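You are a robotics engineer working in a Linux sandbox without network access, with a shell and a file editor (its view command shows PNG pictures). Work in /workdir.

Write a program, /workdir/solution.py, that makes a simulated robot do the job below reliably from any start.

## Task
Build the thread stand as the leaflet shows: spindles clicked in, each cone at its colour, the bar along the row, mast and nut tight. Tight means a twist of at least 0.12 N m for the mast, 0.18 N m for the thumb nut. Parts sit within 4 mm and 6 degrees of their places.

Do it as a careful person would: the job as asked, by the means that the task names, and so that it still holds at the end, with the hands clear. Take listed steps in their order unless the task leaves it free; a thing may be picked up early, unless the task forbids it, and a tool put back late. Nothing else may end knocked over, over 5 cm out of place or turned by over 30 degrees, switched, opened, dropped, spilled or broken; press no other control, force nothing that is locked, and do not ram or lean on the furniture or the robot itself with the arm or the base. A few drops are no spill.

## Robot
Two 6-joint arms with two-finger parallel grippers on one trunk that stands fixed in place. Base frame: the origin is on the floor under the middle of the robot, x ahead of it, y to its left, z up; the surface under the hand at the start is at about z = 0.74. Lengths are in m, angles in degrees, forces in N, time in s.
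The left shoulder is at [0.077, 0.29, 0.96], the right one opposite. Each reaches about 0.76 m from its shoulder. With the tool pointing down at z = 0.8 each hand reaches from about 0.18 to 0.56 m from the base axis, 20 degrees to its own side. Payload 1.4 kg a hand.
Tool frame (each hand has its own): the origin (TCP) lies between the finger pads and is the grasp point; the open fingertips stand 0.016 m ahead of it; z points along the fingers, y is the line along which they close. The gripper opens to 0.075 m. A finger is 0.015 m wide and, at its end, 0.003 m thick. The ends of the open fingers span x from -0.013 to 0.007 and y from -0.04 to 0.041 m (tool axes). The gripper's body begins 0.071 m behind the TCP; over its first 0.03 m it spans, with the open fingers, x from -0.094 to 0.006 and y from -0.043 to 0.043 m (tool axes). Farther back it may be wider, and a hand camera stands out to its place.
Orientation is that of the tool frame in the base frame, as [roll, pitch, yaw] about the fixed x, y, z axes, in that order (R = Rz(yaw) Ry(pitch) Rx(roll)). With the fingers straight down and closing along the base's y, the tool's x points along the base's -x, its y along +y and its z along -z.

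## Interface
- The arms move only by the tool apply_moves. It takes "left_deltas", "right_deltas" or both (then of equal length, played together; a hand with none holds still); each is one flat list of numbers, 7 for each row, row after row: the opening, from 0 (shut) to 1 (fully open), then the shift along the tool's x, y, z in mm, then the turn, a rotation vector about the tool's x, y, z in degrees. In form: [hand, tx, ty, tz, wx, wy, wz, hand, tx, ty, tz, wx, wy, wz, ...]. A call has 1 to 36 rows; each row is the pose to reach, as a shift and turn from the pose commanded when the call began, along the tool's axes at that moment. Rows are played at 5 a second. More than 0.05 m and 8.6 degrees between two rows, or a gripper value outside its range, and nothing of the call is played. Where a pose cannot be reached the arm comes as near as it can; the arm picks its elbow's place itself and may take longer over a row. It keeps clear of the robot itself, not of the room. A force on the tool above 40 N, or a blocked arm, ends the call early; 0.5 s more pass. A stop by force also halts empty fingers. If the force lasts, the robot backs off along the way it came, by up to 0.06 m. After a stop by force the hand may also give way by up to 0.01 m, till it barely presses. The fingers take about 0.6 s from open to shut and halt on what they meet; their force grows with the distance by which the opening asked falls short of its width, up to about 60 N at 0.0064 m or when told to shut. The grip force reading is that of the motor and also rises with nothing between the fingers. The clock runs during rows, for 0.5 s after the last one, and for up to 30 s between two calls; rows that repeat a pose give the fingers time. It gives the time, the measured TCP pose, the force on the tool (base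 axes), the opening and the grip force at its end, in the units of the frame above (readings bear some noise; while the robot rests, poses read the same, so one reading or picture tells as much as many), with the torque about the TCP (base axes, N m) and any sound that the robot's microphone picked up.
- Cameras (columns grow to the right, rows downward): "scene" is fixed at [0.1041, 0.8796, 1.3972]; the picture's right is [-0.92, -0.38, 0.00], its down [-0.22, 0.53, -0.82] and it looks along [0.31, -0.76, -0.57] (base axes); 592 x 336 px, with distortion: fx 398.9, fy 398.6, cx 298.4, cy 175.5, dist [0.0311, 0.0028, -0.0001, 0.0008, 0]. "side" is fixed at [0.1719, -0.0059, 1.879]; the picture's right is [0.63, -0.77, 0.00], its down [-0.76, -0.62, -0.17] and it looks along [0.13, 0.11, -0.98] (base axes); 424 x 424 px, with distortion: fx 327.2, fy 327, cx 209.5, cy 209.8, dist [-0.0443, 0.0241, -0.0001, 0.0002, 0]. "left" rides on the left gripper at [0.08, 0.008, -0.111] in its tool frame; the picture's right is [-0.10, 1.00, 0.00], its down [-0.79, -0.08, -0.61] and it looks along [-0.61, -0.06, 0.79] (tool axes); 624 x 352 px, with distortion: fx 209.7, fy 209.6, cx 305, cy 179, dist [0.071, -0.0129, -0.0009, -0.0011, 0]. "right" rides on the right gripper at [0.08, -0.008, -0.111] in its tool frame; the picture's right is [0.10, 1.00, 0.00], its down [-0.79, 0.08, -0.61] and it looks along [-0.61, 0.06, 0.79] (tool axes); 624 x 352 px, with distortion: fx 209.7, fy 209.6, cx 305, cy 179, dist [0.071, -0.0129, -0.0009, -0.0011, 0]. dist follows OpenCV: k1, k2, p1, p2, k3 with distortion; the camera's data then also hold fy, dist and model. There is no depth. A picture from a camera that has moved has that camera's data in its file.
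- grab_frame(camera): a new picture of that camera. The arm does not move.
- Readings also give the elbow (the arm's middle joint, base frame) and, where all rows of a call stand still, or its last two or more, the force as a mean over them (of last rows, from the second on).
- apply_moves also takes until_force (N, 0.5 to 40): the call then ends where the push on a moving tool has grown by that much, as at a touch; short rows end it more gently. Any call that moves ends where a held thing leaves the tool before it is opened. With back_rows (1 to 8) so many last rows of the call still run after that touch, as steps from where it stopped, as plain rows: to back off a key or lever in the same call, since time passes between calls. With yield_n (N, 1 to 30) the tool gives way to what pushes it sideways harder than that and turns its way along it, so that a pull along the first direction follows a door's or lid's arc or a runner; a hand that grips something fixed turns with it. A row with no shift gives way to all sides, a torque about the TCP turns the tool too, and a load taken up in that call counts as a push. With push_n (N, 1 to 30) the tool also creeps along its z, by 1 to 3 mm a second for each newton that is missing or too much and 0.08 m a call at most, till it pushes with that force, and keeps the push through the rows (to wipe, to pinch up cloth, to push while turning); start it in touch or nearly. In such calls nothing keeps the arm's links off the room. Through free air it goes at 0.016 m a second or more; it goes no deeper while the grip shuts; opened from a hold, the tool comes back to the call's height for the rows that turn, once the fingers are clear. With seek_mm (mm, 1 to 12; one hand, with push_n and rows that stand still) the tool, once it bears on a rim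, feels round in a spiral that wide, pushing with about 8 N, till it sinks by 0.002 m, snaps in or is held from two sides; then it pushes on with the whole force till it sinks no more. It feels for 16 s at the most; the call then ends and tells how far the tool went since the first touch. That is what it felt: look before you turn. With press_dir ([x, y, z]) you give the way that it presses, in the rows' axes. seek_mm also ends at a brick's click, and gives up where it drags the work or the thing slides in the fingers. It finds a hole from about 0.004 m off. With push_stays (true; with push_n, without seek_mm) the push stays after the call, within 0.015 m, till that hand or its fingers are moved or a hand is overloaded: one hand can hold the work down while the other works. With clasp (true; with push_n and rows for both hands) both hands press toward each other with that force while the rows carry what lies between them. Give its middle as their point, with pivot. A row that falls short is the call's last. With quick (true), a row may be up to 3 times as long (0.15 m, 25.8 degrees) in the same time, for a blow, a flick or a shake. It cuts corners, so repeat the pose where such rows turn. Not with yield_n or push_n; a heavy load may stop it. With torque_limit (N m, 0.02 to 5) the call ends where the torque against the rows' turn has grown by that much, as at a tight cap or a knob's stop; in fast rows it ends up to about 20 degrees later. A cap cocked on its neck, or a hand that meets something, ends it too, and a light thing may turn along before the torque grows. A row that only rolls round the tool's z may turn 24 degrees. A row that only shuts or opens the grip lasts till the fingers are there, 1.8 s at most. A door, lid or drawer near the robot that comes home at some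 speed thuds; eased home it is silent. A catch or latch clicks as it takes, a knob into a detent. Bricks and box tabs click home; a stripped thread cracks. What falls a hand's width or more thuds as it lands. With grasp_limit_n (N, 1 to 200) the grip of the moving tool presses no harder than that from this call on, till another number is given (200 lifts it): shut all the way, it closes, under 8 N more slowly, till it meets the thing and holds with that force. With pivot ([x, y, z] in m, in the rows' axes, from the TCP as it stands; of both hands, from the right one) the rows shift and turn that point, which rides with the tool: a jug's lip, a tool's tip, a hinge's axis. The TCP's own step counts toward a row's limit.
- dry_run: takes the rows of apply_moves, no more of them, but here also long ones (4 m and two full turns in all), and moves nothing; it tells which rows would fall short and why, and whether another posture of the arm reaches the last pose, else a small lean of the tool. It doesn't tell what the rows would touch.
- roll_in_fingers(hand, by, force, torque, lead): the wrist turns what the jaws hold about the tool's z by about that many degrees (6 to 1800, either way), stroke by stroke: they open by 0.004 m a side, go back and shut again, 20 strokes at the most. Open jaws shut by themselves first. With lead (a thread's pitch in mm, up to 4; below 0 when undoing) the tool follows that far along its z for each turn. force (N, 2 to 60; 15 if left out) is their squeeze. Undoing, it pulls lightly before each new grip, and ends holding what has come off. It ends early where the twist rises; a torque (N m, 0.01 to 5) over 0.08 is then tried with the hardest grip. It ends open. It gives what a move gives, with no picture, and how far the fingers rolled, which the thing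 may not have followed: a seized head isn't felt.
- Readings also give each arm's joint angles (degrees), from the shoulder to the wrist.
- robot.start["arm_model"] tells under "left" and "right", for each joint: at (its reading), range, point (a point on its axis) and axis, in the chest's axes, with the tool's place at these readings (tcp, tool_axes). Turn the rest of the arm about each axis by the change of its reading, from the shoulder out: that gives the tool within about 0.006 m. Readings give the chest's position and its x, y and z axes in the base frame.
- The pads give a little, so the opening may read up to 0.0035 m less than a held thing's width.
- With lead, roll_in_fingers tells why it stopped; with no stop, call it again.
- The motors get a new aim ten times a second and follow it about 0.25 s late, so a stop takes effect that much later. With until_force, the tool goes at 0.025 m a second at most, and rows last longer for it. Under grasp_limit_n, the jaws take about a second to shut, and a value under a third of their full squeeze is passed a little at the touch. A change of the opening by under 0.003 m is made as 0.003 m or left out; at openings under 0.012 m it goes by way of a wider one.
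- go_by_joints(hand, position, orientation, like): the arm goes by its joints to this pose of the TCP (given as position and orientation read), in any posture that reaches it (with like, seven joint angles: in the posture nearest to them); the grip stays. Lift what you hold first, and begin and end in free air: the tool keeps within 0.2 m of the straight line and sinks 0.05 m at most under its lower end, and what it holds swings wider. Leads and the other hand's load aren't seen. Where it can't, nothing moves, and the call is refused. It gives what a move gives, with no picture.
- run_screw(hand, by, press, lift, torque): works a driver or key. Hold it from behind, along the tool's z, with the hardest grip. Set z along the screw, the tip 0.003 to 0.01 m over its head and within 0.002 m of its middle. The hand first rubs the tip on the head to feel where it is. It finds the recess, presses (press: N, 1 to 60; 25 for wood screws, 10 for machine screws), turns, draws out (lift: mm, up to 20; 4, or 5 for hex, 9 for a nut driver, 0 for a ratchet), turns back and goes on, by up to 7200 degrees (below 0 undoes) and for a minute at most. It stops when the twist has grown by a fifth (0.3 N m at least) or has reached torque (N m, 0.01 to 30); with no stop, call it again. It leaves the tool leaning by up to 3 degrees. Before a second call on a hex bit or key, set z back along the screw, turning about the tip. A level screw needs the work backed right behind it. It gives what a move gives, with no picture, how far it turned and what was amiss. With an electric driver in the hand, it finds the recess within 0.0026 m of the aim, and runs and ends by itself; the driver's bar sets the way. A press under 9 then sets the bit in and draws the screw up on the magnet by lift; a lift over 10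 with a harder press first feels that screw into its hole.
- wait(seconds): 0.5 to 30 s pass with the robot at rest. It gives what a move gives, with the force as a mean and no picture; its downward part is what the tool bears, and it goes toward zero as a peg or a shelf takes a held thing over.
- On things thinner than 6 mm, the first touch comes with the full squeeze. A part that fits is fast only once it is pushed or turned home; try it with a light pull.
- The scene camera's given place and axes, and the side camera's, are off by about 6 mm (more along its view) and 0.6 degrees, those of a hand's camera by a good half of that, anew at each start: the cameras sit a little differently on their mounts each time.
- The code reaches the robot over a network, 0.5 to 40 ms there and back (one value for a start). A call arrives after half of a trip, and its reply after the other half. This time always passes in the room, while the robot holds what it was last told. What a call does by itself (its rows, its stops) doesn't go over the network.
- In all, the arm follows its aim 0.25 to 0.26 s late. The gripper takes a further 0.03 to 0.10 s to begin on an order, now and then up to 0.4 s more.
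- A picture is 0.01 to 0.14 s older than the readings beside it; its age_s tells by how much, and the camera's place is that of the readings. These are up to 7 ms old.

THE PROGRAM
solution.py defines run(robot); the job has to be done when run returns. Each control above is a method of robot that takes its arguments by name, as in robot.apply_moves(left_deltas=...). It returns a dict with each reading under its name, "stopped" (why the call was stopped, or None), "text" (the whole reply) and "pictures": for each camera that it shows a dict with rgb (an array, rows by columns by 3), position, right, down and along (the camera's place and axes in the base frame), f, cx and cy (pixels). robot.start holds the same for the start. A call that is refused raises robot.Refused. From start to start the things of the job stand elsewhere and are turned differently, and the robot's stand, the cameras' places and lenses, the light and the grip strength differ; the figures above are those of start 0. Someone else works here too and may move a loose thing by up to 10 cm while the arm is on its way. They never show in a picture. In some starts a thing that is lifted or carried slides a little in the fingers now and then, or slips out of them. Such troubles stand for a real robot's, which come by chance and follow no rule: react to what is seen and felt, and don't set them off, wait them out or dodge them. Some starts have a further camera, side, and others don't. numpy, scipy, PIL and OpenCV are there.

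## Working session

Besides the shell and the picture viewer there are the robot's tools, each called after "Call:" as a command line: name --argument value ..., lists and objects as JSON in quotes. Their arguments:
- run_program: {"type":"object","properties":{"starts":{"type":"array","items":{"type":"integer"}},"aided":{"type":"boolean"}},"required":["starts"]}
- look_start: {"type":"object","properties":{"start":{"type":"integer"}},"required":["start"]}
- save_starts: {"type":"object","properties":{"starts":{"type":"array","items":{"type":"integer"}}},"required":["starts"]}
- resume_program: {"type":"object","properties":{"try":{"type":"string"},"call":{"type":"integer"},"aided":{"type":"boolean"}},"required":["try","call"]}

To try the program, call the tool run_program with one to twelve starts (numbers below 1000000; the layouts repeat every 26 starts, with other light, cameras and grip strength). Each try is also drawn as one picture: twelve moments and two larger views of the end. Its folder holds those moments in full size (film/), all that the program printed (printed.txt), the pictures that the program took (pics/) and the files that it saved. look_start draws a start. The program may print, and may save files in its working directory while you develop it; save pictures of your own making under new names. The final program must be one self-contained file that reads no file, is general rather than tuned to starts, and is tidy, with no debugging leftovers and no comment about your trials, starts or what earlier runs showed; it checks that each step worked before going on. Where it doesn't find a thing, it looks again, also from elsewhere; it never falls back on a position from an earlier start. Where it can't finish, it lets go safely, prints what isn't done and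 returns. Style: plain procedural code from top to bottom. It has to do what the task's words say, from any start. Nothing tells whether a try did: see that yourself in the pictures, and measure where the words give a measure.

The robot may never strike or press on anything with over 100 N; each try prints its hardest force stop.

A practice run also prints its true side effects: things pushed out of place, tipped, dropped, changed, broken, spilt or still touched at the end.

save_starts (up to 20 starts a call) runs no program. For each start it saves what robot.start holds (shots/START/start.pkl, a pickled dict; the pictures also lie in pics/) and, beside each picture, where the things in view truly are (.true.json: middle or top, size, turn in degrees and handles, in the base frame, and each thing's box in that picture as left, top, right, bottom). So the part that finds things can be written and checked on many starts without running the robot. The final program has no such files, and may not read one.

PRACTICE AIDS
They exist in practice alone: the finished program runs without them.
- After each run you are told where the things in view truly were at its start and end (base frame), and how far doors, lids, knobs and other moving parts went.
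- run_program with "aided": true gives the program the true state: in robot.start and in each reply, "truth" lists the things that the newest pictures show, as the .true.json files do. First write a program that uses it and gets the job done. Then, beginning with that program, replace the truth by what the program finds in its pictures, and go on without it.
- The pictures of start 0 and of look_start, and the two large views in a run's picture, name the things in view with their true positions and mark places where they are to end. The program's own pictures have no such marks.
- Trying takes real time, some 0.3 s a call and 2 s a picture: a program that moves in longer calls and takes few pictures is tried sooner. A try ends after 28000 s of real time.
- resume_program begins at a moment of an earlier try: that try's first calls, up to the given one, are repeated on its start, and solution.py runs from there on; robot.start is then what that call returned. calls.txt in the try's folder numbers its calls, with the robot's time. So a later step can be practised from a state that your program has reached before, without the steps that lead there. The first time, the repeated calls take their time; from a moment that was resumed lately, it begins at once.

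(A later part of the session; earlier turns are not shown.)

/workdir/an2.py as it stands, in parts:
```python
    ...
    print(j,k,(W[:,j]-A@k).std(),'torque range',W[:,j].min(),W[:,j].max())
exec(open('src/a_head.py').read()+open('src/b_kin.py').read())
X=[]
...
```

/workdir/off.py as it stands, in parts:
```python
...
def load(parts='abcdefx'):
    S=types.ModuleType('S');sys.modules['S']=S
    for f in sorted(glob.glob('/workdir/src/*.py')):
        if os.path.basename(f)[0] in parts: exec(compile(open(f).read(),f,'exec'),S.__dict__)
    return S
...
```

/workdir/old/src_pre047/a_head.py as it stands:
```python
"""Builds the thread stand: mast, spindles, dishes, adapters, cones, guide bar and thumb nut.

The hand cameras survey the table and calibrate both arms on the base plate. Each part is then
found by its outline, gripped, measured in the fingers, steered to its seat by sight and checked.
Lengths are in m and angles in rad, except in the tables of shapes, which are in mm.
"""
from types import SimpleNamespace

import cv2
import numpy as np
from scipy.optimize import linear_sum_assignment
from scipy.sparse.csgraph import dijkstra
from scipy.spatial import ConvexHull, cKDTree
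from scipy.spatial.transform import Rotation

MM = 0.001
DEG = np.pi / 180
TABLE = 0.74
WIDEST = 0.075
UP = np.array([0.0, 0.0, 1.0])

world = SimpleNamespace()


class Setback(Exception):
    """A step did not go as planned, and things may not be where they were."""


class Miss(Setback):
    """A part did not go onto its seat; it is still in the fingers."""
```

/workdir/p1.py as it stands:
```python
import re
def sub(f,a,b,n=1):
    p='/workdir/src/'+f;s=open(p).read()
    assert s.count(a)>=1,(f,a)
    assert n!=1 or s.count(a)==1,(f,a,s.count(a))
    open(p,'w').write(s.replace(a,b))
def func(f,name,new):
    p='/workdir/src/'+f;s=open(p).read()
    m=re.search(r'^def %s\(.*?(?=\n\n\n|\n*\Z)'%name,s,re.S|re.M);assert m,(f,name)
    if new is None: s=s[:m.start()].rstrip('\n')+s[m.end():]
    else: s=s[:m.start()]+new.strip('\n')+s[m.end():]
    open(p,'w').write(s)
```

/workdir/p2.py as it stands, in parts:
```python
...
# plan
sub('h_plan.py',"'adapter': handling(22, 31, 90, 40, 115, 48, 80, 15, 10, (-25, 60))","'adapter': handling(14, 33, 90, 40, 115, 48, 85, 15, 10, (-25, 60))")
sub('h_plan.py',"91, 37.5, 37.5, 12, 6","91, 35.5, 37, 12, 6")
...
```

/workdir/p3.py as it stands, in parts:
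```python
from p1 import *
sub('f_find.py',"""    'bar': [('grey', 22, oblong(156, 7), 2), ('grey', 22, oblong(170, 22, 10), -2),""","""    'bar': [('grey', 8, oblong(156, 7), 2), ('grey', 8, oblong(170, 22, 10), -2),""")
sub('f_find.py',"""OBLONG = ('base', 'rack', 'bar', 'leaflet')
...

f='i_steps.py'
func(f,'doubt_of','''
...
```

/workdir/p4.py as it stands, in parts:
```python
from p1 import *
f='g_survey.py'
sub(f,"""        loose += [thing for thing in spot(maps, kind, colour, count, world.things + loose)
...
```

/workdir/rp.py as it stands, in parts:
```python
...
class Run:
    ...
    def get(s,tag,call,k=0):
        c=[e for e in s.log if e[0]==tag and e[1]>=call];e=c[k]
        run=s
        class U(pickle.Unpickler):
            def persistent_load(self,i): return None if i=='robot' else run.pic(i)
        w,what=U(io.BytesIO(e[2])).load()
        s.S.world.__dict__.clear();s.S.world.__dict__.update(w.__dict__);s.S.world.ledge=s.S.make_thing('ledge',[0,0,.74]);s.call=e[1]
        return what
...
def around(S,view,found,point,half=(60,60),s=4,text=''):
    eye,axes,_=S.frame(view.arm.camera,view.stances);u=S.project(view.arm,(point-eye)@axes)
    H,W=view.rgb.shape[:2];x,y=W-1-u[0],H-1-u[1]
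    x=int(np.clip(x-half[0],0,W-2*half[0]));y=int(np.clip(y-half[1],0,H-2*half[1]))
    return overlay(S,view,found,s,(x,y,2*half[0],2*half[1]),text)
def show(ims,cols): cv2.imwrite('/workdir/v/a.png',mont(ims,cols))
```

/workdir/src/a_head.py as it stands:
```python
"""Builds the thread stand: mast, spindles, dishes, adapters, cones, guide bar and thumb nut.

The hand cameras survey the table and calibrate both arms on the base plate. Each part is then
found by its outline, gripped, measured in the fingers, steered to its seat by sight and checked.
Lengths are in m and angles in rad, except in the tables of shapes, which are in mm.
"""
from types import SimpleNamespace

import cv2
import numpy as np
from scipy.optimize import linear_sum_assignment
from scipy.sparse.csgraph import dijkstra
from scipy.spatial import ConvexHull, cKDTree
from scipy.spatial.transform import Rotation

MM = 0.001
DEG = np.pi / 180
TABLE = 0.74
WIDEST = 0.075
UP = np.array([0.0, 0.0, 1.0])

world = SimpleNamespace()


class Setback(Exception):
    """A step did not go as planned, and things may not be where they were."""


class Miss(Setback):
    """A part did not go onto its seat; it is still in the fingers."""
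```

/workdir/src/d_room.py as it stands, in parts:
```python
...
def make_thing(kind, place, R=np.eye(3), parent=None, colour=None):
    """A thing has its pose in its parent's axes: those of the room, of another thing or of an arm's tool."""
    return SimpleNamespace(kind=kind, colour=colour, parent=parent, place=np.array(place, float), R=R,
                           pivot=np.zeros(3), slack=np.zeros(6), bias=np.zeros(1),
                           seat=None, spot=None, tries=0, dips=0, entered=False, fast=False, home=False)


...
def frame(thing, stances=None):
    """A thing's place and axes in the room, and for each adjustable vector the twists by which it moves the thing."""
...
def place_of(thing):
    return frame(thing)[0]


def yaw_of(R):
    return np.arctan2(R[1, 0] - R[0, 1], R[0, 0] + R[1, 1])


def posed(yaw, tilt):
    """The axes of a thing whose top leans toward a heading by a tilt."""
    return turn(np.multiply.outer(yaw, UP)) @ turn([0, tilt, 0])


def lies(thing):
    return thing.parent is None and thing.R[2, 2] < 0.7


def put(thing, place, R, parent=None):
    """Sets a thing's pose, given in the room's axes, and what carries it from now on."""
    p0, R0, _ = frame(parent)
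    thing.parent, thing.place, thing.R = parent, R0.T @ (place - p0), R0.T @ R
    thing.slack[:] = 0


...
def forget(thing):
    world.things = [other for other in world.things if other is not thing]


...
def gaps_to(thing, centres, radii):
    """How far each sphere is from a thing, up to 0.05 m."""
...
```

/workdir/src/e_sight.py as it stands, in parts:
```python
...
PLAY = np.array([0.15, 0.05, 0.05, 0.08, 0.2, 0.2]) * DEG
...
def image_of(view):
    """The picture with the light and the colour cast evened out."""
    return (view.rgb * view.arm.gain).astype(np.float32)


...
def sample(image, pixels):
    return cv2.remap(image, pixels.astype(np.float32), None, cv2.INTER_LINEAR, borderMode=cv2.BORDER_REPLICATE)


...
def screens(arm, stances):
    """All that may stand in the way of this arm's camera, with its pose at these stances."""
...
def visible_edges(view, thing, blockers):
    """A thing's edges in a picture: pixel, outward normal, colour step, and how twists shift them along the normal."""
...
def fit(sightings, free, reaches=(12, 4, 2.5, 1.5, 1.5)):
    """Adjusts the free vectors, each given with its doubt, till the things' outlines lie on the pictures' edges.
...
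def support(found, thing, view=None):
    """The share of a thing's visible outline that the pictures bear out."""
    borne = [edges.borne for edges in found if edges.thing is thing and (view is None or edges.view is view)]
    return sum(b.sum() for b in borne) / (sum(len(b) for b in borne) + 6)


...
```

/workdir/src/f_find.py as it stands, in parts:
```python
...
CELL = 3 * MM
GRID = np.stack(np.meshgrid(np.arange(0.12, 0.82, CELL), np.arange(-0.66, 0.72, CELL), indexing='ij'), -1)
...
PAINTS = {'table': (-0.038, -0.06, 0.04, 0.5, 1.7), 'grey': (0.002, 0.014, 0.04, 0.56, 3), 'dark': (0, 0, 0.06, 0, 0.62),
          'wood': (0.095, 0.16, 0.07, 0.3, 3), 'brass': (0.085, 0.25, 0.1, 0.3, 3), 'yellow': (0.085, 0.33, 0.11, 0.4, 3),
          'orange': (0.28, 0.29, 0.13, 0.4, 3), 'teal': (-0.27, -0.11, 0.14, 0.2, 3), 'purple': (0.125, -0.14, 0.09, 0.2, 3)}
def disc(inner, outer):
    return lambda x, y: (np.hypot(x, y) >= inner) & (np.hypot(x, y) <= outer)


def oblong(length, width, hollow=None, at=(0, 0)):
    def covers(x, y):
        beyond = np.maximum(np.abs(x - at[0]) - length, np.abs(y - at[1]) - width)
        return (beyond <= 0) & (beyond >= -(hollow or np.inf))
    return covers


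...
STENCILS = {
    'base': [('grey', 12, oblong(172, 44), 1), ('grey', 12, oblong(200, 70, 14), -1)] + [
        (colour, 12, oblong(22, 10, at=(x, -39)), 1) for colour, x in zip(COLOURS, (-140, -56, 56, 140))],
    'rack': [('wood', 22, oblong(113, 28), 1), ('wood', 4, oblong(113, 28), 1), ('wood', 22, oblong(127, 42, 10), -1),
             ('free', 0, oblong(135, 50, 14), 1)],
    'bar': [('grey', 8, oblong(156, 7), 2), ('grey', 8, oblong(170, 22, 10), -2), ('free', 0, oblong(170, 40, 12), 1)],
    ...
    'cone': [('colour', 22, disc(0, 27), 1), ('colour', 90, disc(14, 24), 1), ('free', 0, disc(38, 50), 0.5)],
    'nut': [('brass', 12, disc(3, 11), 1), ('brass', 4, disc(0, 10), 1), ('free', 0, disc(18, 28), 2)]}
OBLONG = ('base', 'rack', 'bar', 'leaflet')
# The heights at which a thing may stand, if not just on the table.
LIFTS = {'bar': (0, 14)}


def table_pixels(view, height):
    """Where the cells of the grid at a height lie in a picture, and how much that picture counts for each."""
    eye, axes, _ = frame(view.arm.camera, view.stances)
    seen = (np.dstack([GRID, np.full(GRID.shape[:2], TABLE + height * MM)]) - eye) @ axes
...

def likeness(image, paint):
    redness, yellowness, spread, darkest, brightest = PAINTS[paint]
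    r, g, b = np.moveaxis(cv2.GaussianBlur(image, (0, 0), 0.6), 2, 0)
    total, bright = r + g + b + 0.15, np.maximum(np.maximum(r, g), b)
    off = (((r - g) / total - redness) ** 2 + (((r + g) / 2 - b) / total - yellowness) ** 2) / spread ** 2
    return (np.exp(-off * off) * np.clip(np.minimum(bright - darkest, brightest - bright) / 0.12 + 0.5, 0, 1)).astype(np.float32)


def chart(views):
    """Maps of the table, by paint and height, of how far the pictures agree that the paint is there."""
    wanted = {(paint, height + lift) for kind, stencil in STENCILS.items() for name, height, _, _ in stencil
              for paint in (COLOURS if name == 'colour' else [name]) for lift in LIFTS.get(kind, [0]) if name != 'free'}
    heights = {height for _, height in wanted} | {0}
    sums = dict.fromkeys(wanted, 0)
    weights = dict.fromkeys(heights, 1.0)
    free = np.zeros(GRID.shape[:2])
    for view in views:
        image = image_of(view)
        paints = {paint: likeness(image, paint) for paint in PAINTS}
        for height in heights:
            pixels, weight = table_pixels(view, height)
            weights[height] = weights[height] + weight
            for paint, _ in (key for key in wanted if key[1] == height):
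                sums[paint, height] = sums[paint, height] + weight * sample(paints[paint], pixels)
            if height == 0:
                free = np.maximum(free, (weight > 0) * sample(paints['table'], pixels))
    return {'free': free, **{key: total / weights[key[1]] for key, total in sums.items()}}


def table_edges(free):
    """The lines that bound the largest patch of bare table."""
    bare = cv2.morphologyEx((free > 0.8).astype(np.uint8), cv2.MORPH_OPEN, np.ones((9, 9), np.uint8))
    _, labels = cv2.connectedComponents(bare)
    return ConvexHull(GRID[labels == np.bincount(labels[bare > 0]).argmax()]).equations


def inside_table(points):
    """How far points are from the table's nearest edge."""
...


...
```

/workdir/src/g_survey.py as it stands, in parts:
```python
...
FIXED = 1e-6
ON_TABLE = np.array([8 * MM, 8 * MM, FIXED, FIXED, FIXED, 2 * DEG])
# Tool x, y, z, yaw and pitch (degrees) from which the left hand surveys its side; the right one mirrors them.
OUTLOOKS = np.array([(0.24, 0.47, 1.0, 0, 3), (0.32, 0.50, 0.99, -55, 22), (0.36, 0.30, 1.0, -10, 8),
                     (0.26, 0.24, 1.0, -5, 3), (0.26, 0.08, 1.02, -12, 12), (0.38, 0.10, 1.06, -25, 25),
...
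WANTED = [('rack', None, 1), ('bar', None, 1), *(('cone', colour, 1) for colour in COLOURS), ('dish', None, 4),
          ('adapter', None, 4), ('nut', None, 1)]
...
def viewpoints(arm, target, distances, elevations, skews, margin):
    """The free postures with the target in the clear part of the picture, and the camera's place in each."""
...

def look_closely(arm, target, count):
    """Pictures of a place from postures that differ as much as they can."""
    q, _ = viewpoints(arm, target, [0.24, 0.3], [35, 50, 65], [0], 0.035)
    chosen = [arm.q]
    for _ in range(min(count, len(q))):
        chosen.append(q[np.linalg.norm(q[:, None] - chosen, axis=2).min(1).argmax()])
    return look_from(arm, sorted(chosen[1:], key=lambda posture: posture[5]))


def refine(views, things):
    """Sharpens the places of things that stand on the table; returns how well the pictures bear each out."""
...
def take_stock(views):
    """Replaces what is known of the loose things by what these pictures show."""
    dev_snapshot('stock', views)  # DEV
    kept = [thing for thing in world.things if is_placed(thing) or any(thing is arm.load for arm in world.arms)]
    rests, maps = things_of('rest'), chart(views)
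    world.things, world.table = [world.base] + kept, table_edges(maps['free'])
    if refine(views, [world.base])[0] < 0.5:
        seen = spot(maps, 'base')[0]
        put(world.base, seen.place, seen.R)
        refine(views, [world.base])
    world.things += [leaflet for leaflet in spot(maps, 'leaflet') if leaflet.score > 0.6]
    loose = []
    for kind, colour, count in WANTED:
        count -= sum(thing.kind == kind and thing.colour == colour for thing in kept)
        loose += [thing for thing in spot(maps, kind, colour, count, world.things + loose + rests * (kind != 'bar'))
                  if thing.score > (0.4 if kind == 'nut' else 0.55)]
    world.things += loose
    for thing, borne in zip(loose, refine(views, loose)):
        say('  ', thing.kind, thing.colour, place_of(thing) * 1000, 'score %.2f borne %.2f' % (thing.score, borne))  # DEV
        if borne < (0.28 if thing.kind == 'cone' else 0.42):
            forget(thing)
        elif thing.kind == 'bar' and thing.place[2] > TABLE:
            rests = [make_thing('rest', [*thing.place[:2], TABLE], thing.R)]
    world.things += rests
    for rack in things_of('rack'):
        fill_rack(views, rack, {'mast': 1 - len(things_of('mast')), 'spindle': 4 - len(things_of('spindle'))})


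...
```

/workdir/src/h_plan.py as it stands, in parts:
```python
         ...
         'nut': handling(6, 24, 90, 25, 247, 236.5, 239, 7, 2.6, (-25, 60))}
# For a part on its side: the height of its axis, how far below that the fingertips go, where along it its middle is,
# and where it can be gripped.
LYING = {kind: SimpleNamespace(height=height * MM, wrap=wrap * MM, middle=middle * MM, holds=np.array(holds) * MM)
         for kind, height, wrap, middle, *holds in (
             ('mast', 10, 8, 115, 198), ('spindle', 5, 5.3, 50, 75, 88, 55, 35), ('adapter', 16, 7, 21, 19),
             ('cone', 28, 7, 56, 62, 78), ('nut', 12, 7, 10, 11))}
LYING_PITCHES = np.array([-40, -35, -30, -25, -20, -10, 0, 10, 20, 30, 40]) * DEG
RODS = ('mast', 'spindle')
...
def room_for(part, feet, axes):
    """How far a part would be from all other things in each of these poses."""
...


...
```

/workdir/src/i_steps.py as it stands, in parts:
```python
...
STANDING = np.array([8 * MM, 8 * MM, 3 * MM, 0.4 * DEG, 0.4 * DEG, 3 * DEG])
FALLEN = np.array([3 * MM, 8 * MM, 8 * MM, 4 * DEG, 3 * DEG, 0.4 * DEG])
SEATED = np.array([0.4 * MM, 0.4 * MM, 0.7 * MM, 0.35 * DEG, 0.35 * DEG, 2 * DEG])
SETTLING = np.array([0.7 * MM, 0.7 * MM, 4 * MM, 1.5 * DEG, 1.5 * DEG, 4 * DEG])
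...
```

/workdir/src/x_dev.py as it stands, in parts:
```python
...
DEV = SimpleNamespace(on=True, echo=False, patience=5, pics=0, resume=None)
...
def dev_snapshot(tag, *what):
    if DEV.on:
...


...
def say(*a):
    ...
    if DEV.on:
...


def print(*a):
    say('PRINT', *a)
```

```bash
cd /workdir; sleep 20; cat > e_2.py <<'E'
from p1 import *
sub('f_find.py',"""    'nut': [('brass', 12, disc(3, 11), 1), ('brass', 4, disc(0, 10), 1), ('free', 0, disc(18, 28), 2)]}
OBLONG = ('base', 'rack', 'bar', 'leaflet')
# The heights at which a thing may stand, if not just on the table.
LIFTS = {'bar': (0, 14)}
""","""    'nut': [('brass', 12, disc(3, 11), 1), ('brass', 4, disc(0, 10), 1), ('free', 0, disc(18, 28), 2)]}
# The same for parts that lie on their sides, along x.
LYING_STENCILS = {
    'mast': [('thin', 10, oblong(112, 4), 3), ('thin', 10, oblong(130, 24, 10), -1)],
    'spindle': [('thin', 5, oblong(48, 2), 3), ('thin', 5, oblong(64, 18, 9), -1)],
    'adapter': [('grey', 16, oblong(19, 13), 2), ('free', 0, oblong(40, 36, 10), 1)],
    'cone': [('colour', 28, oblong(44, 22), 2), ('colour', 28, oblong(66, 46, 10), -1)],
    'nut': [('brass', 12, disc(0, 7), 1), ('free', 0, disc(18, 28), 1)]}
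""")
func('f_find.py','likeness','''
def likeness(image, paint):
    """How much each pixel looks like a paint; thin is whatever stands out from its surroundings."""
    soft = cv2.GaussianBlur(image, (0, 0), 0.6)
    if paint == 'thin':
        ground = cv2.medianBlur(np.clip(image * 120, 0, 255).astype(np.uint8), 21) / np.float32(120)
        return np.clip(np.linalg.norm(soft - ground, axis=2) / 0.2 - 0.2, 0, 1)
    redness, yellowness, spread, darkest, brightest = PAINTS[paint]
    r, g, b = np.moveaxis(soft, 2, 0)
    total, bright = r + g + b + 0.15, np.maximum(np.maximum(r, g), b)
    off = (((r - g) / total - redness) ** 2 + (((r + g) / 2 - b) / total - yellowness) ** 2) / spread ** 2
    return (np.exp(-off * off) * np.clip(np.minimum(bright - darkest, brightest - bright) / 0.12 + 0.5, 0, 1)).astype(np.float32)
''')
func('f_find.py','chart','''
def chart(views):
    """Gives a function that maps, for a paint and a height, how far the pictures agree that the paint is there.

    A cell is free where any picture shows the bare table in it.
    """
    @cache
    def painted(paint):
        return [likeness(image_of(view), paint) for view in views]

    @cache
    def cells(height):
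        return [table_pixels(view, height) for view in views]

    @cache
    def shown(paint, height):
        if paint == 'free':
            return np.max([(weight > 0) * sample(image, pixels) for image, (pixels, weight) in zip(painted('table'), cells(0))], 0)
        total = sum(weight * sample(image, pixels) for image, (pixels, weight) in zip(painted(paint), cells(height)))
        return total / (1 + sum(weight for _, weight in cells(height)))
    return shown
''')
func('f_find.py','match','''
def match(maps, stencil, colour, lift, yaws):
    """For each cell, how well a stencil fits there, and at which of these yaws."""
    x, y = np.mgrid[-74:75, -74:75] * CELL / MM
    scores = np.ones((len(yaws), *GRID.shape[:2]), np.float32)
    for score, yaw in zip(scores, yaws):
        for paint, height, region, weight in stencil:
            kernel = region(x * np.cos(yaw) + y * np.sin(yaw), y * np.cos(yaw) - x * np.sin(yaw)).astype(np.float32)
            kernel = kernel[np.ix_(*(np.abs(x[:, 0]) <= np.abs(axis[kernel > 0]).max() for axis in (x, y)))]
            shown = maps(colour if paint == 'colour' else paint, height + lift).astype(np.float32)
            share = cv2.filter2D(shown, -1, kernel / kernel.sum(), borderType=cv2.BORDER_CONSTANT)
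            score *= np.clip(share if weight > 0 else 1 - share, 0.03, 1) ** abs(weight)
    return scores.max(0) ** (1 / len(stencil)), yaws[scores.argmax(0)]


def gaps_over(things, height):
    """How far each cell of the grid at a height is from the nearest of these things."""
    cells = np.dstack([GRID, np.full(GRID.shape[:2], TABLE + height * MM)])
    return np.min([np.ones(GRID.shape[:2])] + [gaps_to(thing, cells, np.array(0.0)) for thing in things], 0)
''')
func('f_find.py','spot','''
def spot(maps, kind, colour=None, count=1, known=(), lifts=(0,), lying=False):
    """The best fitting places for things of a kind, on the table or lifted, where no known ones are; each has a score."""
    yaws = np.arange(-180, 0, 3.0) * DEG if lying or kind in ('rack', 'bar') else np.zeros(1)
    yaws = np.arange(-135, -44, 3.0) * DEG if kind in ('base', 'leaflet') else yaws
    stencil = (LYING_STENCILS if lying else STENCILS)[kind]
    scores, yaws = np.swapaxes([match(maps, stencil, colour, lift, yaws) for lift in lifts], 0, 1)
    for score, lift in zip(scores, lifts):
        score[gaps_over(known, lift + 14 - 8 * lying) < (4 if lying else 12) * MM] = 0
    found = []
    for _ in range(count):
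        best = np.unravel_index(scores.argmax(), scores.shape)
        thing = make_thing(kind, [*GRID[best[1:]], TABLE + lifts[best[0]] * MM], posed(yaws[best], 0), colour=colour)
        thing.score = scores[best]
        scores[:, np.linalg.norm(GRID - GRID[best[1:]], axis=2) < 0.04] = 0
        found.append(thing)
    return found
''')
sub('a_head.py',"from types import SimpleNamespace","from functools import cache\nfrom types import SimpleNamespace")
sub('g_survey.py',"table_edges(maps['free'])","table_edges(maps('free', 0))")
sub('g_survey.py',"""        loose += [thing for thing in spot(maps, kind, colour, count, world.things + loose + rests * (kind != 'bar'))
                  if thing.score > (0.4 if kind == 'nut' else 0.55)]
    world.things += loose
    for thing, borne in zip(loose, refine(views, loose)):
""","""        known, lifts = (world.things + loose, (0, 14)) if kind == 'bar' else (world.things + loose + rests, (0,))
        loose += [thing for thing in spot(maps, kind, colour, count, known, lifts) if thing.score > (0.4 if kind == 'nut' else 0.55)]
    world.things += loose
    for thing, borne in zip(loose, refine(views, loose)):
        thing.borne = borne
""")
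E
python3 e_2.py; python3 -V; cat t5a.txt; grep -n "free', 0\|'free'" src/*.py | head -30
```

```text
Python 3.13.15
src/f_find.py:30:             ('free', 0, oblong(135, 50, 14), 1)],
src/f_find.py:31:    'bar': [('grey', 8, oblong(156, 7), 2), ('grey', 8, oblong(170, 22, 10), -2), ('free', 0, oblong(170, 40, 12), 1)],
src/f_find.py:32:    'leaflet': [('grey', 4, oblong(210, 25, at=(0, 25)), 1), ('free', 0, oblong(210, 15, at=(0, 15)), -1),
src/f_find.py:33:                ('free', 0, oblong(210, 12, at=(0, -12)), 1)],
src/f_find.py:34:    'dish': [('dark', 4, disc(0, 31), 1), ('dark', 4, disc(36, 44), -1), ('free', 0, disc(38, 48), 1)],
src/f_find.py:36:                ('free', 0, disc(0, 14), -1), ('free', 0, disc(26, 36), 3)],
src/f_find.py:37:    'cone': [('colour', 22, disc(0, 27), 1), ('colour', 90, disc(14, 24), 1), ('free', 0, disc(38, 50), 0.5)],
src/f_find.py:38:    'nut': [('brass', 12, disc(3, 11), 1), ('brass', 4, disc(0, 10), 1), ('free', 0, disc(18, 28), 2)]}
src/f_find.py:43:    'adapter': [('grey', 16, oblong(19, 13), 2), ('free', 0, oblong(40, 36, 10), 1)],
src/f_find.py:45:    'nut': [('brass', 12, disc(0, 7), 1), ('free', 0, disc(18, 28), 1)]}
src/f_find.py:102:        if paint == 'free':
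src/g_survey.py:148:    world.things, world.table = [world.base] + kept, table_edges(maps('free', 0))
```

```bash
cd /workdir; cat > e_3.py <<'E'
from p1 import *
sub('f_find.py',"""    for score, lift in zip(scores, lifts):
        score[gaps_over(known, lift + 14 - 8 * lying) < (4 if lying else 12) * MM] = 0
""","""    for score, lift in zip(scores, lifts):
        score[gaps_over(known, lift + 14 - 8 * lying) < (4 if lying else 12) * MM] = 0
    if lying:
        rims = cv2.morphologyEx((gaps_over(known, 3) < 0).astype(np.uint8), cv2.MORPH_GRADIENT, np.ones((7, 7), np.uint8))
        scores[:, (inside_table(GRID) < 0.015) | (rims > 0) & (kind in RODS)] = 0
""")
s=open('/workdir/src/g_survey.py').read()
s+='''

def poses_near(guess):
    """The ways in which a part may stand or lie with its middle over a guessed place."""
    kind = guess.kind
    poses = [] if kind in RODS else [make_thing(kind, guess.place, guess.R, colour=guess.colour)]
    if kind in LYING:
        data = LYING[kind]
        turns, shifts = ([0, 180], [-0.012, 0, 0.012]) if kind in RODS else (np.arange(0, 360, 30), [0])
        for R in posed(yaw_of(guess.R) + np.array(turns) * DEG, 90 * DEG):
            for shift in shifts:
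                poses.append(make_thing(kind, guess.place + data.height * UP - (data.middle + shift) * R[:, 2], R, colour=guess.colour))
                poses[-1].pivot = data.middle * UP
    return poses


def likeliest_pose(views, guess):
    """The part as it fits the nearest pictures best round a guessed place, with how well they bear it out."""
    poses = poses_near(guess)
    views = [view for view in views if len(visible_edges(view, poses[0], screens(view.arm, view.stances)).pixels) > 8]
    views = sorted(views, key=lambda view: np.linalg.norm(frame(view.arm.camera, view.stances)[0] - guess.place))[:5]
    for part in poses:
        free = [(part.slack, TUMBLED)] + [(view.stances[view.arm.name].play, PLAY) for view in views]
        found = fit([(view, [part]) for view in views], free, (5, 3, 2))
        part.borne, part.score = support(found, part), sum((edges.borne - 0.4) @ edges.weights for edges in found)
    part = max(poses, key=lambda part: part.score)
    say('   pose', part.kind, guess.place * 1000, 'stencil %.2f' % getattr(guess, 'score', 0), 'lies' if lies(part) else 'stands', place_of(part) * 1000, frame(part)[1][:, 2], 'borne %.2f' % part.borne, np.array(sorted(p.score for p in poses)[::-1][:5]))  # DEV
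    put(part, *frame(part)[:2])
    part.guess = guess
    return part


def examine(views, part):
    """Looks closely at a part that is not made out for sure, and keeps it as it then seems, if it is there at all."""
    arm = min(world.arms, key=lambda arm: np.linalg.norm(part.guess.place - arm.point[0]))
    views += look_closely(arm, part.guess.place, 3)
    forget(part)
    part = likeliest_pose(views, part.guess)
    world.things += [part] * int(part.borne > 0.45)


def seek_fallen(views):
    """Finds the parts that are missing or fit badly; they may lie on their sides, or on top of other things."""
    dev_snapshot('seek', views)  # DEV
    maps = chart(views)
    for part in [thing for thing in world.things if thing.kind in ('adapter', 'nut') and thing.parent is None and thing.borne < 0.6]:
        part.guess = part
        examine(views, part)
    for kind, colour, count in [('mast', None, 1), ('spindle', None, 4)] + WANTED[1:]:
        def missing():
            return count - sum(thing.kind == kind and thing.colour == colour for thing in world.things)

        if missing():
            guesses = spot(maps, kind, colour, 3, world.things, (0, 13, 22)) if kind not in RODS else []
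            if kind in LYING:
                guesses += spot(maps, kind, colour, 8 if kind in RODS else 3, world.things, (0, 7, 13, 22), lying=True)
            for part in sorted((likeliest_pose(views, guess) for guess in guesses), key=lambda part: -part.borne)[:missing() + 2]:
                if missing() and part.borne > 0.25 and room_for(part, part.place[None], part.R)[0] > -0.015:
                    world.things.append(part)
                    examine(views, part)
'''
open('/workdir/src/g_survey.py','w').write(s)
sub('g_survey.py',"""ON_TABLE = np.array([8 * MM, 8 * MM, FIXED, FIXED, FIXED, 2 * DEG])
""","""ON_TABLE = np.array([8 * MM, 8 * MM, FIXED, FIXED, FIXED, 2 * DEG])
TUMBLED = np.array([6 * MM, 6 * MM, 6 * MM, 8 * DEG, 8 * DEG, 3 * DEG])
""")
E
python3 e_3.py; cat > w4.py <<'E'
from rp import *
import time
S=load('abcdefghijx');S.DEV.on=False
ims=[]
for n,c in eval(sys.argv[1]):
    R=Run(n,S);S.say=lambda *a:(print(' ',*a) if 'pose' in a[0] else None)
    views,=R.get('stock',c);t=time.time();S.take_stock(views);t1=time.time()
    print(n,R.call,[(x.kind[:3],round(x.borne,2)) for x in S.world.things if hasattr(x,'borne') and x.parent is None])
    S.look_closely=lambda *a:(print('  close look'),[])[1]
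    S.seek_fallen(views);print('%.1f %.1f s'%(t1-t,time.time()-t1))
    for p in S.world.things:
        if hasattr(p,'guess'):
            vs=sorted([v for v in views if len(S.visible_edges(v,p,S.screens(v.arm,v.stances)).pixels)>8],key=lambda v:np.linalg.norm(S.frame(v.arm.camera,v.stances)[0]-p.place))[:3]
            found=S.fit([(v,[p]) for v in vs],[(p.slack,1e-6)],(1.5,))
            ims+=[around(S,v,found,p.guess.place,(50,40),4,'%s %.2f'%(p.kind,S.support(found,p,v))) for v in vs]
if ims:show(ims,3)
E
export OMP_NUM_THREADS=1 OPENBLAS_NUM_THREADS=1; python3 w4.py "[('046_start19',380),('046_start2',1000),('046_start1',1062),('043_start1',700)]"; cat t5a.txt
```

```text
046_start19 395 [('rac', np.float64(0.98)), ('bar', np.float64(0.91)), ('con', np.float64(0.9)), ('con', np.float64(0.87)), ('con', np.float64(0.55)), ('con', np.float64(0.77)), ('dis', np.float64(0.98)), ('dis', np.float64(0.98)), ('dis', np.float64(0.97)), ('dis', np.float64(0.93)), ('ada', np.float64(0.69)), ('ada', np.float64(0.75)), ('ada', np.float64(0.73)), ('ada', np.float64(0.72)), ('nut', np.float64(0.62))]
     pose spindle [483.   9. 762.] stencil 0.76 lies [483.29  69.3  775.04] [-0.12 -0.99  0.05] borne 0.30 [ -8.17  -8.36  -9.62 -10.76 -13.7 ]
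     pose spindle [480. -42. 762.] stencil 0.75 lies [479.73  22.91 774.04] [-0.02 -1.   -0.03] borne 0.28 [-12.17 -16.58 -16.62 -18.22 -18.58]
     pose spindle [513. -18. 762.] stencil 0.67 lies [523.79  49.49 760.82] [-0.21 -0.97  0.12] borne 0.35 [-2.42 -3.   -4.26 -4.86 -5.82]
     pose spindle [453. 291. 740.] stencil 0.66 lies [470.45 244.75 740.03] [-0.26  0.96  0.07] borne 0.57 [17.9   7.27  6.63  6.5   3.68]
     pose spindle [477. -84. 762.] stencil 0.66 lies [479.45 -31.41 768.39] [-0.07 -1.   -0.01] borne 0.36 [ -5.79  -6.16  -8.28  -9.25 -11.02]
     pose spindle [240. -33. 740.] stencil 0.65 lies [240.22  18.49 744.8 ] [-0.03 -1.    0.03] borne 0.29 [ 0.86  0.43 -0.11 -1.54 -5.34]
     pose spindle [519.  27. 762.] stencil 0.63 lies [535.16  85.49 750.87] [-0.23 -0.94  0.27] borne 0.37 [-0.91 -2.89 -5.37 -6.34 -6.59]
     pose spindle [204. 201. 740.] stencil 0.62 lies [192.51 237.73 753.62] [ 0.29 -0.93 -0.25] borne 0.35 [ 0.43 -0.1  -0.99 -1.67 -2.24]
  close look
     pose spindle [453. 291. 740.] stencil 0.66 lies [470.13 244.61 741.62] [-0.26  0.97  0.04] borne 0.52 [13.82 12.63  6.59  5.37  4.24]
11.4 11.6 s
046_start2 1003 [('rac', np.float64(0.97)), ('bar', np.float64(0.96)), ('con', np.float64(0.84)), ('con', np.float64(0.87)), ('con', np.float64(0.59)), ('con', np.float64(0.71)), ('nut', np.float64(0.76))]
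     pose adapter [504.  90. 740.] stencil 0.65 lies [504.57  67.48 751.13] [-0.03  0.99  0.12] borne 0.47 [5.67 4.57 4.55 4.39 1.76]
     pose adapter [ 261. -108.  762.] stencil 0.60 lies [ 259.96 -127.26  768.19] [-0.02  0.93  0.36] borne 0.35 [-2.77 -5.87 -8.81 -9.07 -9.21]
     pose adapter [267.  84. 762.] stencil 0.59 lies [261.6   64.3  778.57] [0.07 1.   0.02] borne 0.31 [ -7.9   -8.4   -9.28  -9.78 -11.49]
     pose adapter [507.  93. 740.] stencil 0.87 lies [504.84  68.02 749.26] [-0.03  0.99  0.16] borne 0.50 [8.08 6.69 5.13 2.65 1.13]
     pose adapter [765. 633. 762.] stencil 0.83 lies [757.3  646.24 772.15] [ 0.62 -0.78  0.11] borne 0.16 [-8.41 -8.71 -9.03 -9.13 -9.97]
     pose adapter [723. 633. 762.] stencil 0.81 lies [702.21 628.05 777.54] [ 0.92  0.36 -0.18] borne 0.22 [ -8.15  -8.91 -10.29 -10.38 -11.56]
  close look
     pose adapter [507.  93. 740.] stencil 0.87 lies [505.01 106.55 749.57] [-0.02 -0.99  0.1 ] borne 0.58 [11.94  7.37  7.31  5.42  1.17]
9.1 18.0 s
046_start1 1062 [('rac', np.float64(0.96)), ('nut', np.float64(0.49))]
  close look
     pose nut [ 289.81 -388.27  740.  ] stencil 0.56 lies [ 294.88 -394.74  752.06] [-0.43  0.9  -0.02] borne 0.71 [23.72 19.29 18.56 17.98 15.79]
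8.4 1.8 s
043_start1 726 [('rac', np.float64(0.97)), ('bar', np.float64(0.91)), ('con', np.float64(0.88)), ('con', np.float64(0.85)), ('con', np.float64(0.58)), ('con', np.float64(0.57)), ('nut', np.float64(0.54))]
  close look
     pose nut [ 671.07 -408.29  740.  ] stencil 0.51 stands [ 669.05 -408.55  740.79] [ 0.08 -0.03  1.  ] borne 0.71 [19.72 13.89  8.88  8.26  7.53]
     pose adapter [498. 285. 740.] stencil 0.58 lies [512.11 303.99 753.94] [-0.78 -0.62  0.1 ] borne 0.62 [13.85  9.77  6.08  5.71  3.73]
     pose adapter [309. -78. 762.] stencil 0.58 lies [ 309.37 -100.94  769.62] [-0.08  0.99  0.09] borne 0.32 [ -5.01 -10.92 -11.38 -11.78 -12.  ]
     pose adapter [219. 444. 753.] stencil 0.57 lies [211.77 427.08 768.87] [0.14 0.98 0.13] borne 0.30 [-1.58 -2.47 -2.63 -4.1  -4.74]
     pose adapter [645.  96. 762.] stencil 0.82 lies [648.85 118.61 785.76] [ 0.03 -1.   -0.08] borne 0.33 [ -4.27  -4.34  -9.04  -9.76 -10.68]
     pose adapter [645. 588. 762.] stencil 0.81 lies [632.94 578.19 771.5 ] [ 0.88  0.48 -0.04] borne 0.17 [-10.69 -12.06 -12.21 -13.06 -13.83]
     pose adapter [483. 594. 762.] stencil 0.80 lies [465.47 600.31 775.71] [ 1.   -0.08 -0.05] borne 0.21 [ -8.2   -9.54  -9.76 -10.61 -11.37]
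  close look
     pose adapter [498. 285. 740.] stencil 0.58 lies [512.13 303.99 753.93] [-0.78 -0.62  0.1 ] borne 0.61 [12.98 10.42  6.84  6.07  5.72]
8.6 17.8 s
3  mas r35/0 spi r40/1 l45/1 r30/0 l30/0 dis r40/1 r-15/4 r25/0 r30/0 ada l40/1 r40/2 l25/0 l30/0 con l40/1 l15/3 l25/0 l25/3 bar r30/2 nut r30/2 76
8  mas r30/0 spi r40/1 l40/1 r25/0 r30/0 dis r40/1 l45/3 r30/0 r25/0 ada l40/1 r45/4 l30/0 l15/1 con [bar l40 L7 to [0.56 0.1 ] 135] l60/5 l-20/6 l30/0 l35/5 bar l35/3 nut r30/1 84
```

View /workdir/v/a.png

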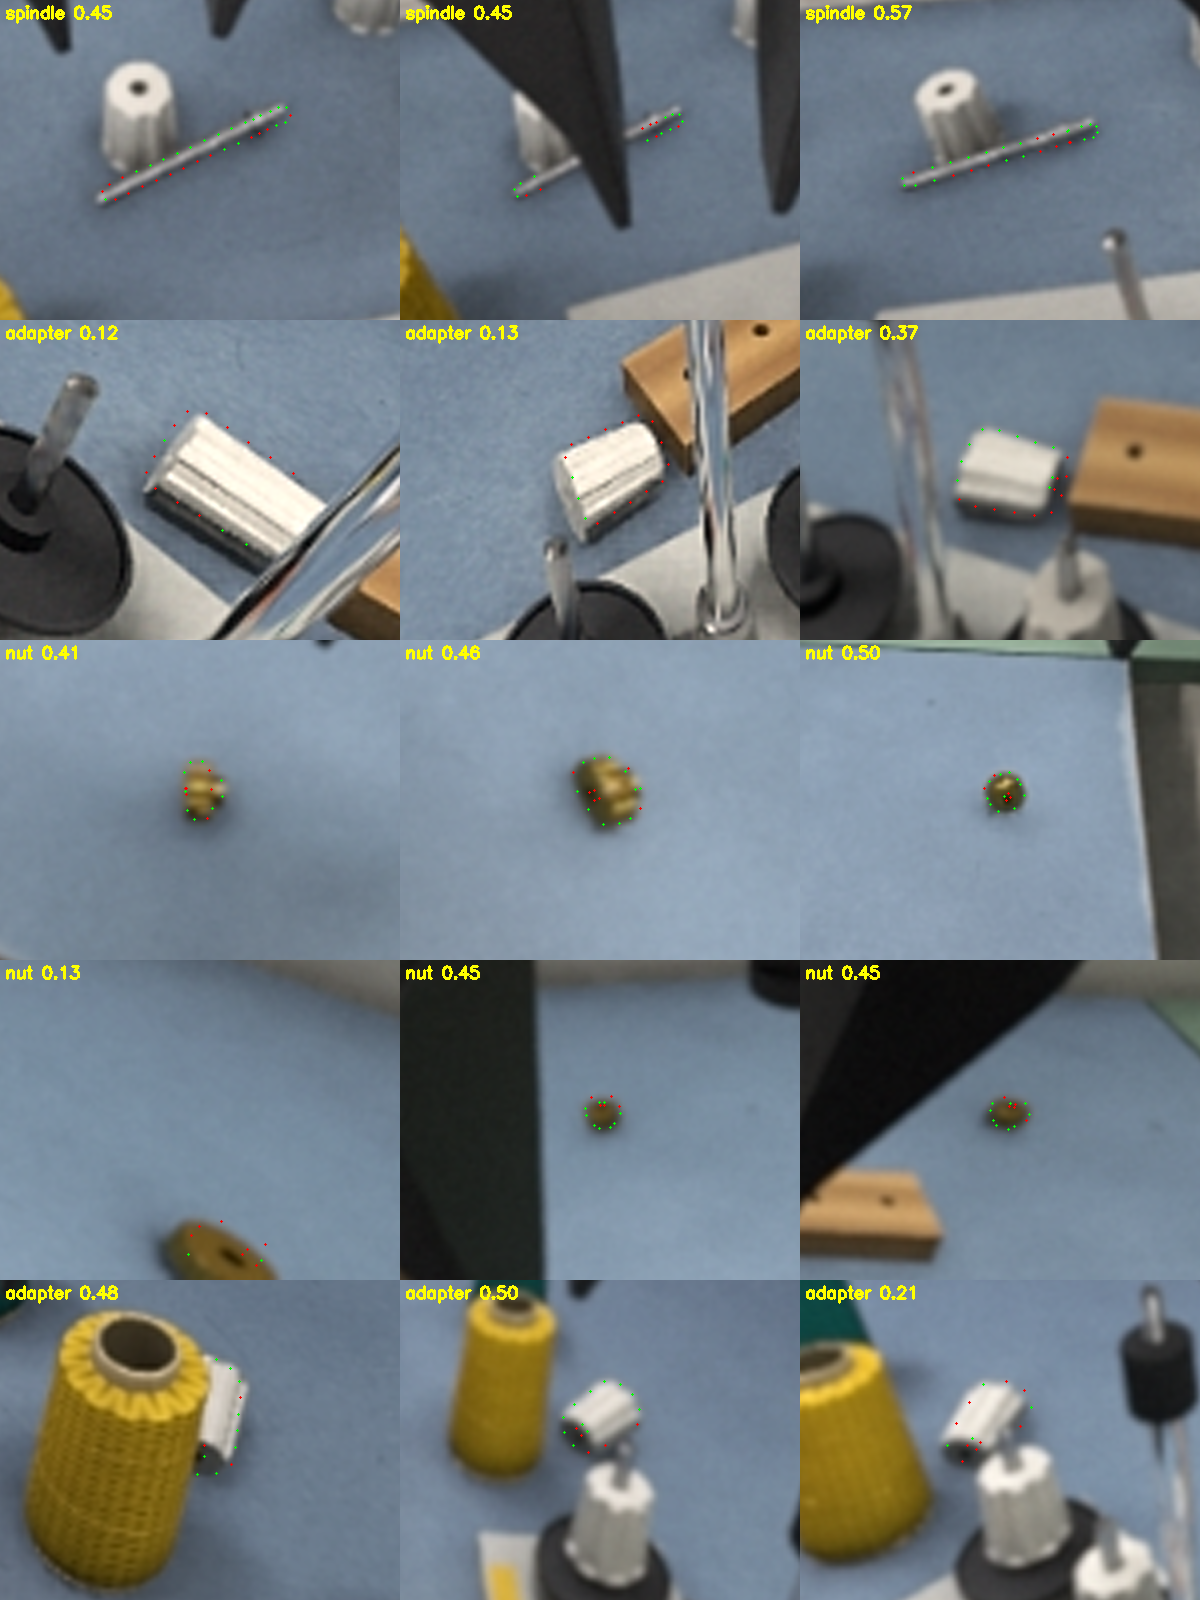

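```bash
cd /workdir; cat > e_4.py <<'E'
from p1 import *
sub('h_plan.py','''# For a part on its side: the height of its axis, how far below that the fingertips go, where along it its middle is,
# and where it can be gripped.
LYING = {kind: SimpleNamespace(height=height * MM, wrap=wrap * MM, middle=middle * MM, holds=np.array(holds) * MM)
         for kind, height, wrap, middle, *holds in (
             ('mast', 10, 8, 115, 198), ('spindle', 5, 5.3, 50, 75, 88, 55, 35), ('adapter', 16, 7, 21, 19),
             ('cone', 28, 7, 56, 62, 78), ('nut', 12, 7, 10, 11))}
''','''# For a part on its side: its tilt, the height of its axis, how far below that the fingertips go, where along it its
# middle is, and where it can be gripped.
LYING = {kind: SimpleNamespace(tilt=tilt * DEG, height=height * MM, wrap=wrap * MM, middle=middle * MM, holds=np.array(holds) * MM)
         for kind, tilt, height, wrap, middle, *holds in (
             ('mast', 90, 10, 8, 115, 198), ('spindle', 92, 5, 5.3, 50, 75, 88, 55, 35), ('adapter', 94, 15.5, 7, 21, 19),
             ('cone', 93, 28, 7, 56, 62, 78), ('nut', 90, 12, 7, 10, 11))}
''')
sub('g_survey.py',"np.array(turns) * DEG, 90 * DEG):","np.array(turns) * DEG, data.tilt):")
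func('g_survey.py','likeliest_pose','''
def weigh(part, views, doubt):
    """Fits a part to pictures from the pose that it has, and notes how well they bear it out."""
    plays = [view.stances[view.arm.name].play for view in views]
    before = np.array(plays)
    found = fit([(view, [part]) for view in views], [(part.slack, doubt)] + [(play, PLAY) for play in plays], (5, 3, 2))
    part.borne, part.score = support(found, part), sum((edges.borne - 0.4) @ edges.weights for edges in found)
    for play, old in zip(plays, before):
        play[:] = old


def likeliest_pose(views, guess):
    """The part as it best fits the nearest pictures round a guessed place: flat on its ground or, less likely, leaning."""
    poses = poses_near(guess)
    views = [view for view in views if len(visible_edges(view, poses[0], screens(view.arm, view.stances)).pixels) > 8]
    views = sorted(views, key=lambda view: np.linalg.norm(frame(view.arm.camera, view.stances)[0] - guess.place))[:5]
    for part in poses:
        weigh(part, views, FALLEN * [0.2, 1, 1, 3, 0.2, 1] if lies(part) else ON_TABLE)
    for part in sorted(poses, key=lambda part: -part.score)[:3]:
        poses.append(make_thing(part.kind, *frame(part)[:2], colour=part.colour))
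        poses[-1].pivot = part.pivot
        weigh(poses[-1], views, TUMBLED)
        poses[-1].score -= 1.5 * len(views)
    part = max(poses, key=lambda part: part.score)
    say('   pose', part.kind, guess.place * 1000, 'stencil %.2f' % getattr(guess, 'score', 0), 'lies' if lies(part) else 'stands', place_of(part) * 1000, frame(part)[1][:, 2], 'borne %.2f' % part.borne, ' '.join('%.1f(%s%.0f)' % (p.score, 'LS'[not lies(p)], yaw_of(frame(p)[1]) / DEG) for p in sorted(poses, key=lambda p: -p.score)[:6]))  # DEV
    put(part, *frame(part)[:2])
    part.guess = guess
    return part
''')
sub('g_survey.py','''def look_closely(arm, target, count):
    """Pictures of a place from postures that differ as much as they can."""
    q, _ = viewpoints(arm, target, [0.24, 0.3], [35, 50, 65], [0], 0.035)
''','''def look_closely(arm, target, count, distances=(0.24, 0.3)):
    """Pictures of a place from postures that differ as much as they can."""
    q, _ = viewpoints(arm, target, distances, [35, 50, 65], [0], 0.035)
''')
sub('g_survey.py',"""    views += look_closely(arm, part.guess.place, 3)
""","""    views += look_closely(arm, part.guess.place, 4, (0.17, 0.2)) or look_closely(arm, part.guess.place, 3)
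""")
sub('i_steps.py',"""FALLEN = np.array([3 * MM, 8 * MM, 8 * MM, 4 * DEG, 3 * DEG, 0.4 * DEG])
""","")
sub('g_survey.py',"""TUMBLED = ""","""FALLEN = np.array([3 * MM, 8 * MM, 8 * MM, 4 * DEG, 3 * DEG, 0.4 * DEG])
TUMBLED = """)
E
python3 e_4.py; sed -i 's/found=S.fit(\[(v,\[p\]) for v in vs\],\[(p.slack,1e-6)\],(1.5,))/found=S.fit([(v,[p]) for v in vs],[(p.slack,1e-6)]+[(v.stances[v.arm.name].play,S.PLAY) for v in vs],(4,2,1.5))/' w4.py
export OMP_NUM_THREADS=1 OPENBLAS_NUM_THREADS=1; python3 w4.py "[('046_start19',380),('046_start2',1000),('046_start1',1062),('043_start1',700)]" | grep -v "borne 0.[0-3]\|np.float"; cat t5a.txt
```

```text
     pose spindle [453. 291. 740.] stencil 0.66 lies [467.9  244.84 746.44] [-0.22  0.97 -0.03] borne 0.56 16.5(L103) 12.5(L-72) 8.5(L104) 8.4(L-75) 6.3(L-76) 5.6(L104)
     pose spindle [477. -84. 762.] stencil 0.66 lies [477.49 -42.46 768.37] [-0.03 -1.   -0.03] borne 0.41 -1.0(L-92) -1.3(L86) -4.2(L-92) -6.0(L-93) -7.3(L85) -8.7(L-86)
     pose spindle [240. -33. 740.] stencil 0.65 lies [238.91  21.19 746.89] [-0.03 -1.   -0.04] borne 0.42 2.3(L-92) 1.3(L101) -0.5(L87) -1.5(L-85) -2.4(L-92) -3.6(L92)
     pose spindle [204. 201. 740.] stencil 0.62 lies [190.72 243.2  746.63] [ 0.16 -0.99 -0.04] borne 0.48 3.4(L-81) 1.9(L108) -0.8(L-81) -1.0(L109) -3.1(L-76) -3.4(L105)
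  close look
  close look
     pose spindle [453. 291. 740.] stencil 0.66 lies [467.9  244.84 746.44] [-0.22  0.97 -0.03] borne 0.56 16.5(L103) 12.5(L-72) 8.5(L104) 8.4(L-75) 6.3(L-76) 5.6(L104)
11.6 15.3 s
     pose adapter [504.  90. 740.] stencil 0.65 lies [498.67 107.6  756.58] [ 0.14 -0.99 -0.07] borne 0.48 5.9(L-83) 5.2(L-120) 2.2(L99) 1.3(L99) 0.8(L-83) 0.2(L75)
     pose adapter [507.  93. 740.] stencil 0.87 lies [509.21  68.11 757.02] [-0.17  0.98 -0.06] borne 0.47 5.3(L98) 5.0(L-82) 4.6(L15) 4.1(L99) 1.5(L-77) 0.5(L70)
  close look
  close look
     pose adapter [504.  90. 740.] stencil 0.65 lies [498.67 107.6  756.58] [ 0.14 -0.99 -0.07] borne 0.48 5.9(L-83) 5.2(L-120) 2.2(L99) 1.3(L99) 0.8(L-83) 0.2(L75)
9.5 20.9 s
  close look
  close look
     pose nut [ 289.81 -388.27  740.  ] stencil 0.56 lies [ 294.66 -394.86  751.98] [-0.42  0.91 -0.  ] borne 0.70 22.8(L115) 21.8(L104) 17.8(L108) 16.9(L113) 15.8(S-0) 14.9(L-85)
8.3 1.9 s
  close look
  close look
     pose nut [ 671.07 -408.29  740.  ] stencil 0.51 stands [ 671.04 -409.6   740.  ] [ 0. -0.  1.] borne 0.68 17.6(S0) 12.2(S0) 9.8(L-32) 8.8(L-61) 8.7(L150) 7.4(L1)
     pose adapter [498. 285. 740.] stencil 0.58 lies [512.43 304.11 756.97] [-0.8  -0.6  -0.07] borne 0.57 10.5(L-143) 8.0(L-127) 6.1(L-153) 5.7(L-140) 4.8(L-140) 4.8(L47)
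  close look
  close look
     pose adapter [498. 285. 740.] stencil 0.58 lies [512.43 304.11 756.97] [-0.8  -0.6  -0.07] borne 0.57 10.5(L-143) 8.0(L-127) 6.1(L-153) 5.7(L-140) 4.8(L-140) 4.8(L47)
8.4 19.7 s
3  mas r35/0 spi r40/1 l45/1 r30/0 l30/0 dis r40/1 r-15/4 r25/0 r30/0 ada l40/1 r40/2 l25/0 l30/0 con l40/1 l15/3 l25/0 l25/3 bar r30/2 nut r30/2 76
8  mas r30/0 spi r40/1 l40/1 r25/0 r30/0 dis r40/1 l45/3 r30/0 r25/0 ada l40/1 r45/4 l30/0 l15/1 con [bar l40 L7 to [0.56 0.1 ] 135] l60/5 l-20/6 l30/0 l35/5 bar l35/3 nut r30/1 84
12  mas r30/0 spi l40/1 r45/1 r20/0 r30/0 dis r40/1 r-25/5 r25/0 r25/0 ada r40/1 l0/2 l25/0 l30/0 con [bar l40 L7 to [0.56 0.05] 135] l40/2 l20/4 l25/0 l35/1 bar l30/3 nut r30/1 85
15  mas l35/1 spi r40/1 l40/1 r30/0 l25/0 dis r40/1 l40/1 r40/1 r-15/3 ada l35/1 l5/2 l20/0 l20/1 con [bar r25 L-7 to [ 0.44 -0.2 ] 0] l40/1 l10/1 l25/0 l25/0 bar r35/3 nut r40/2 87
```

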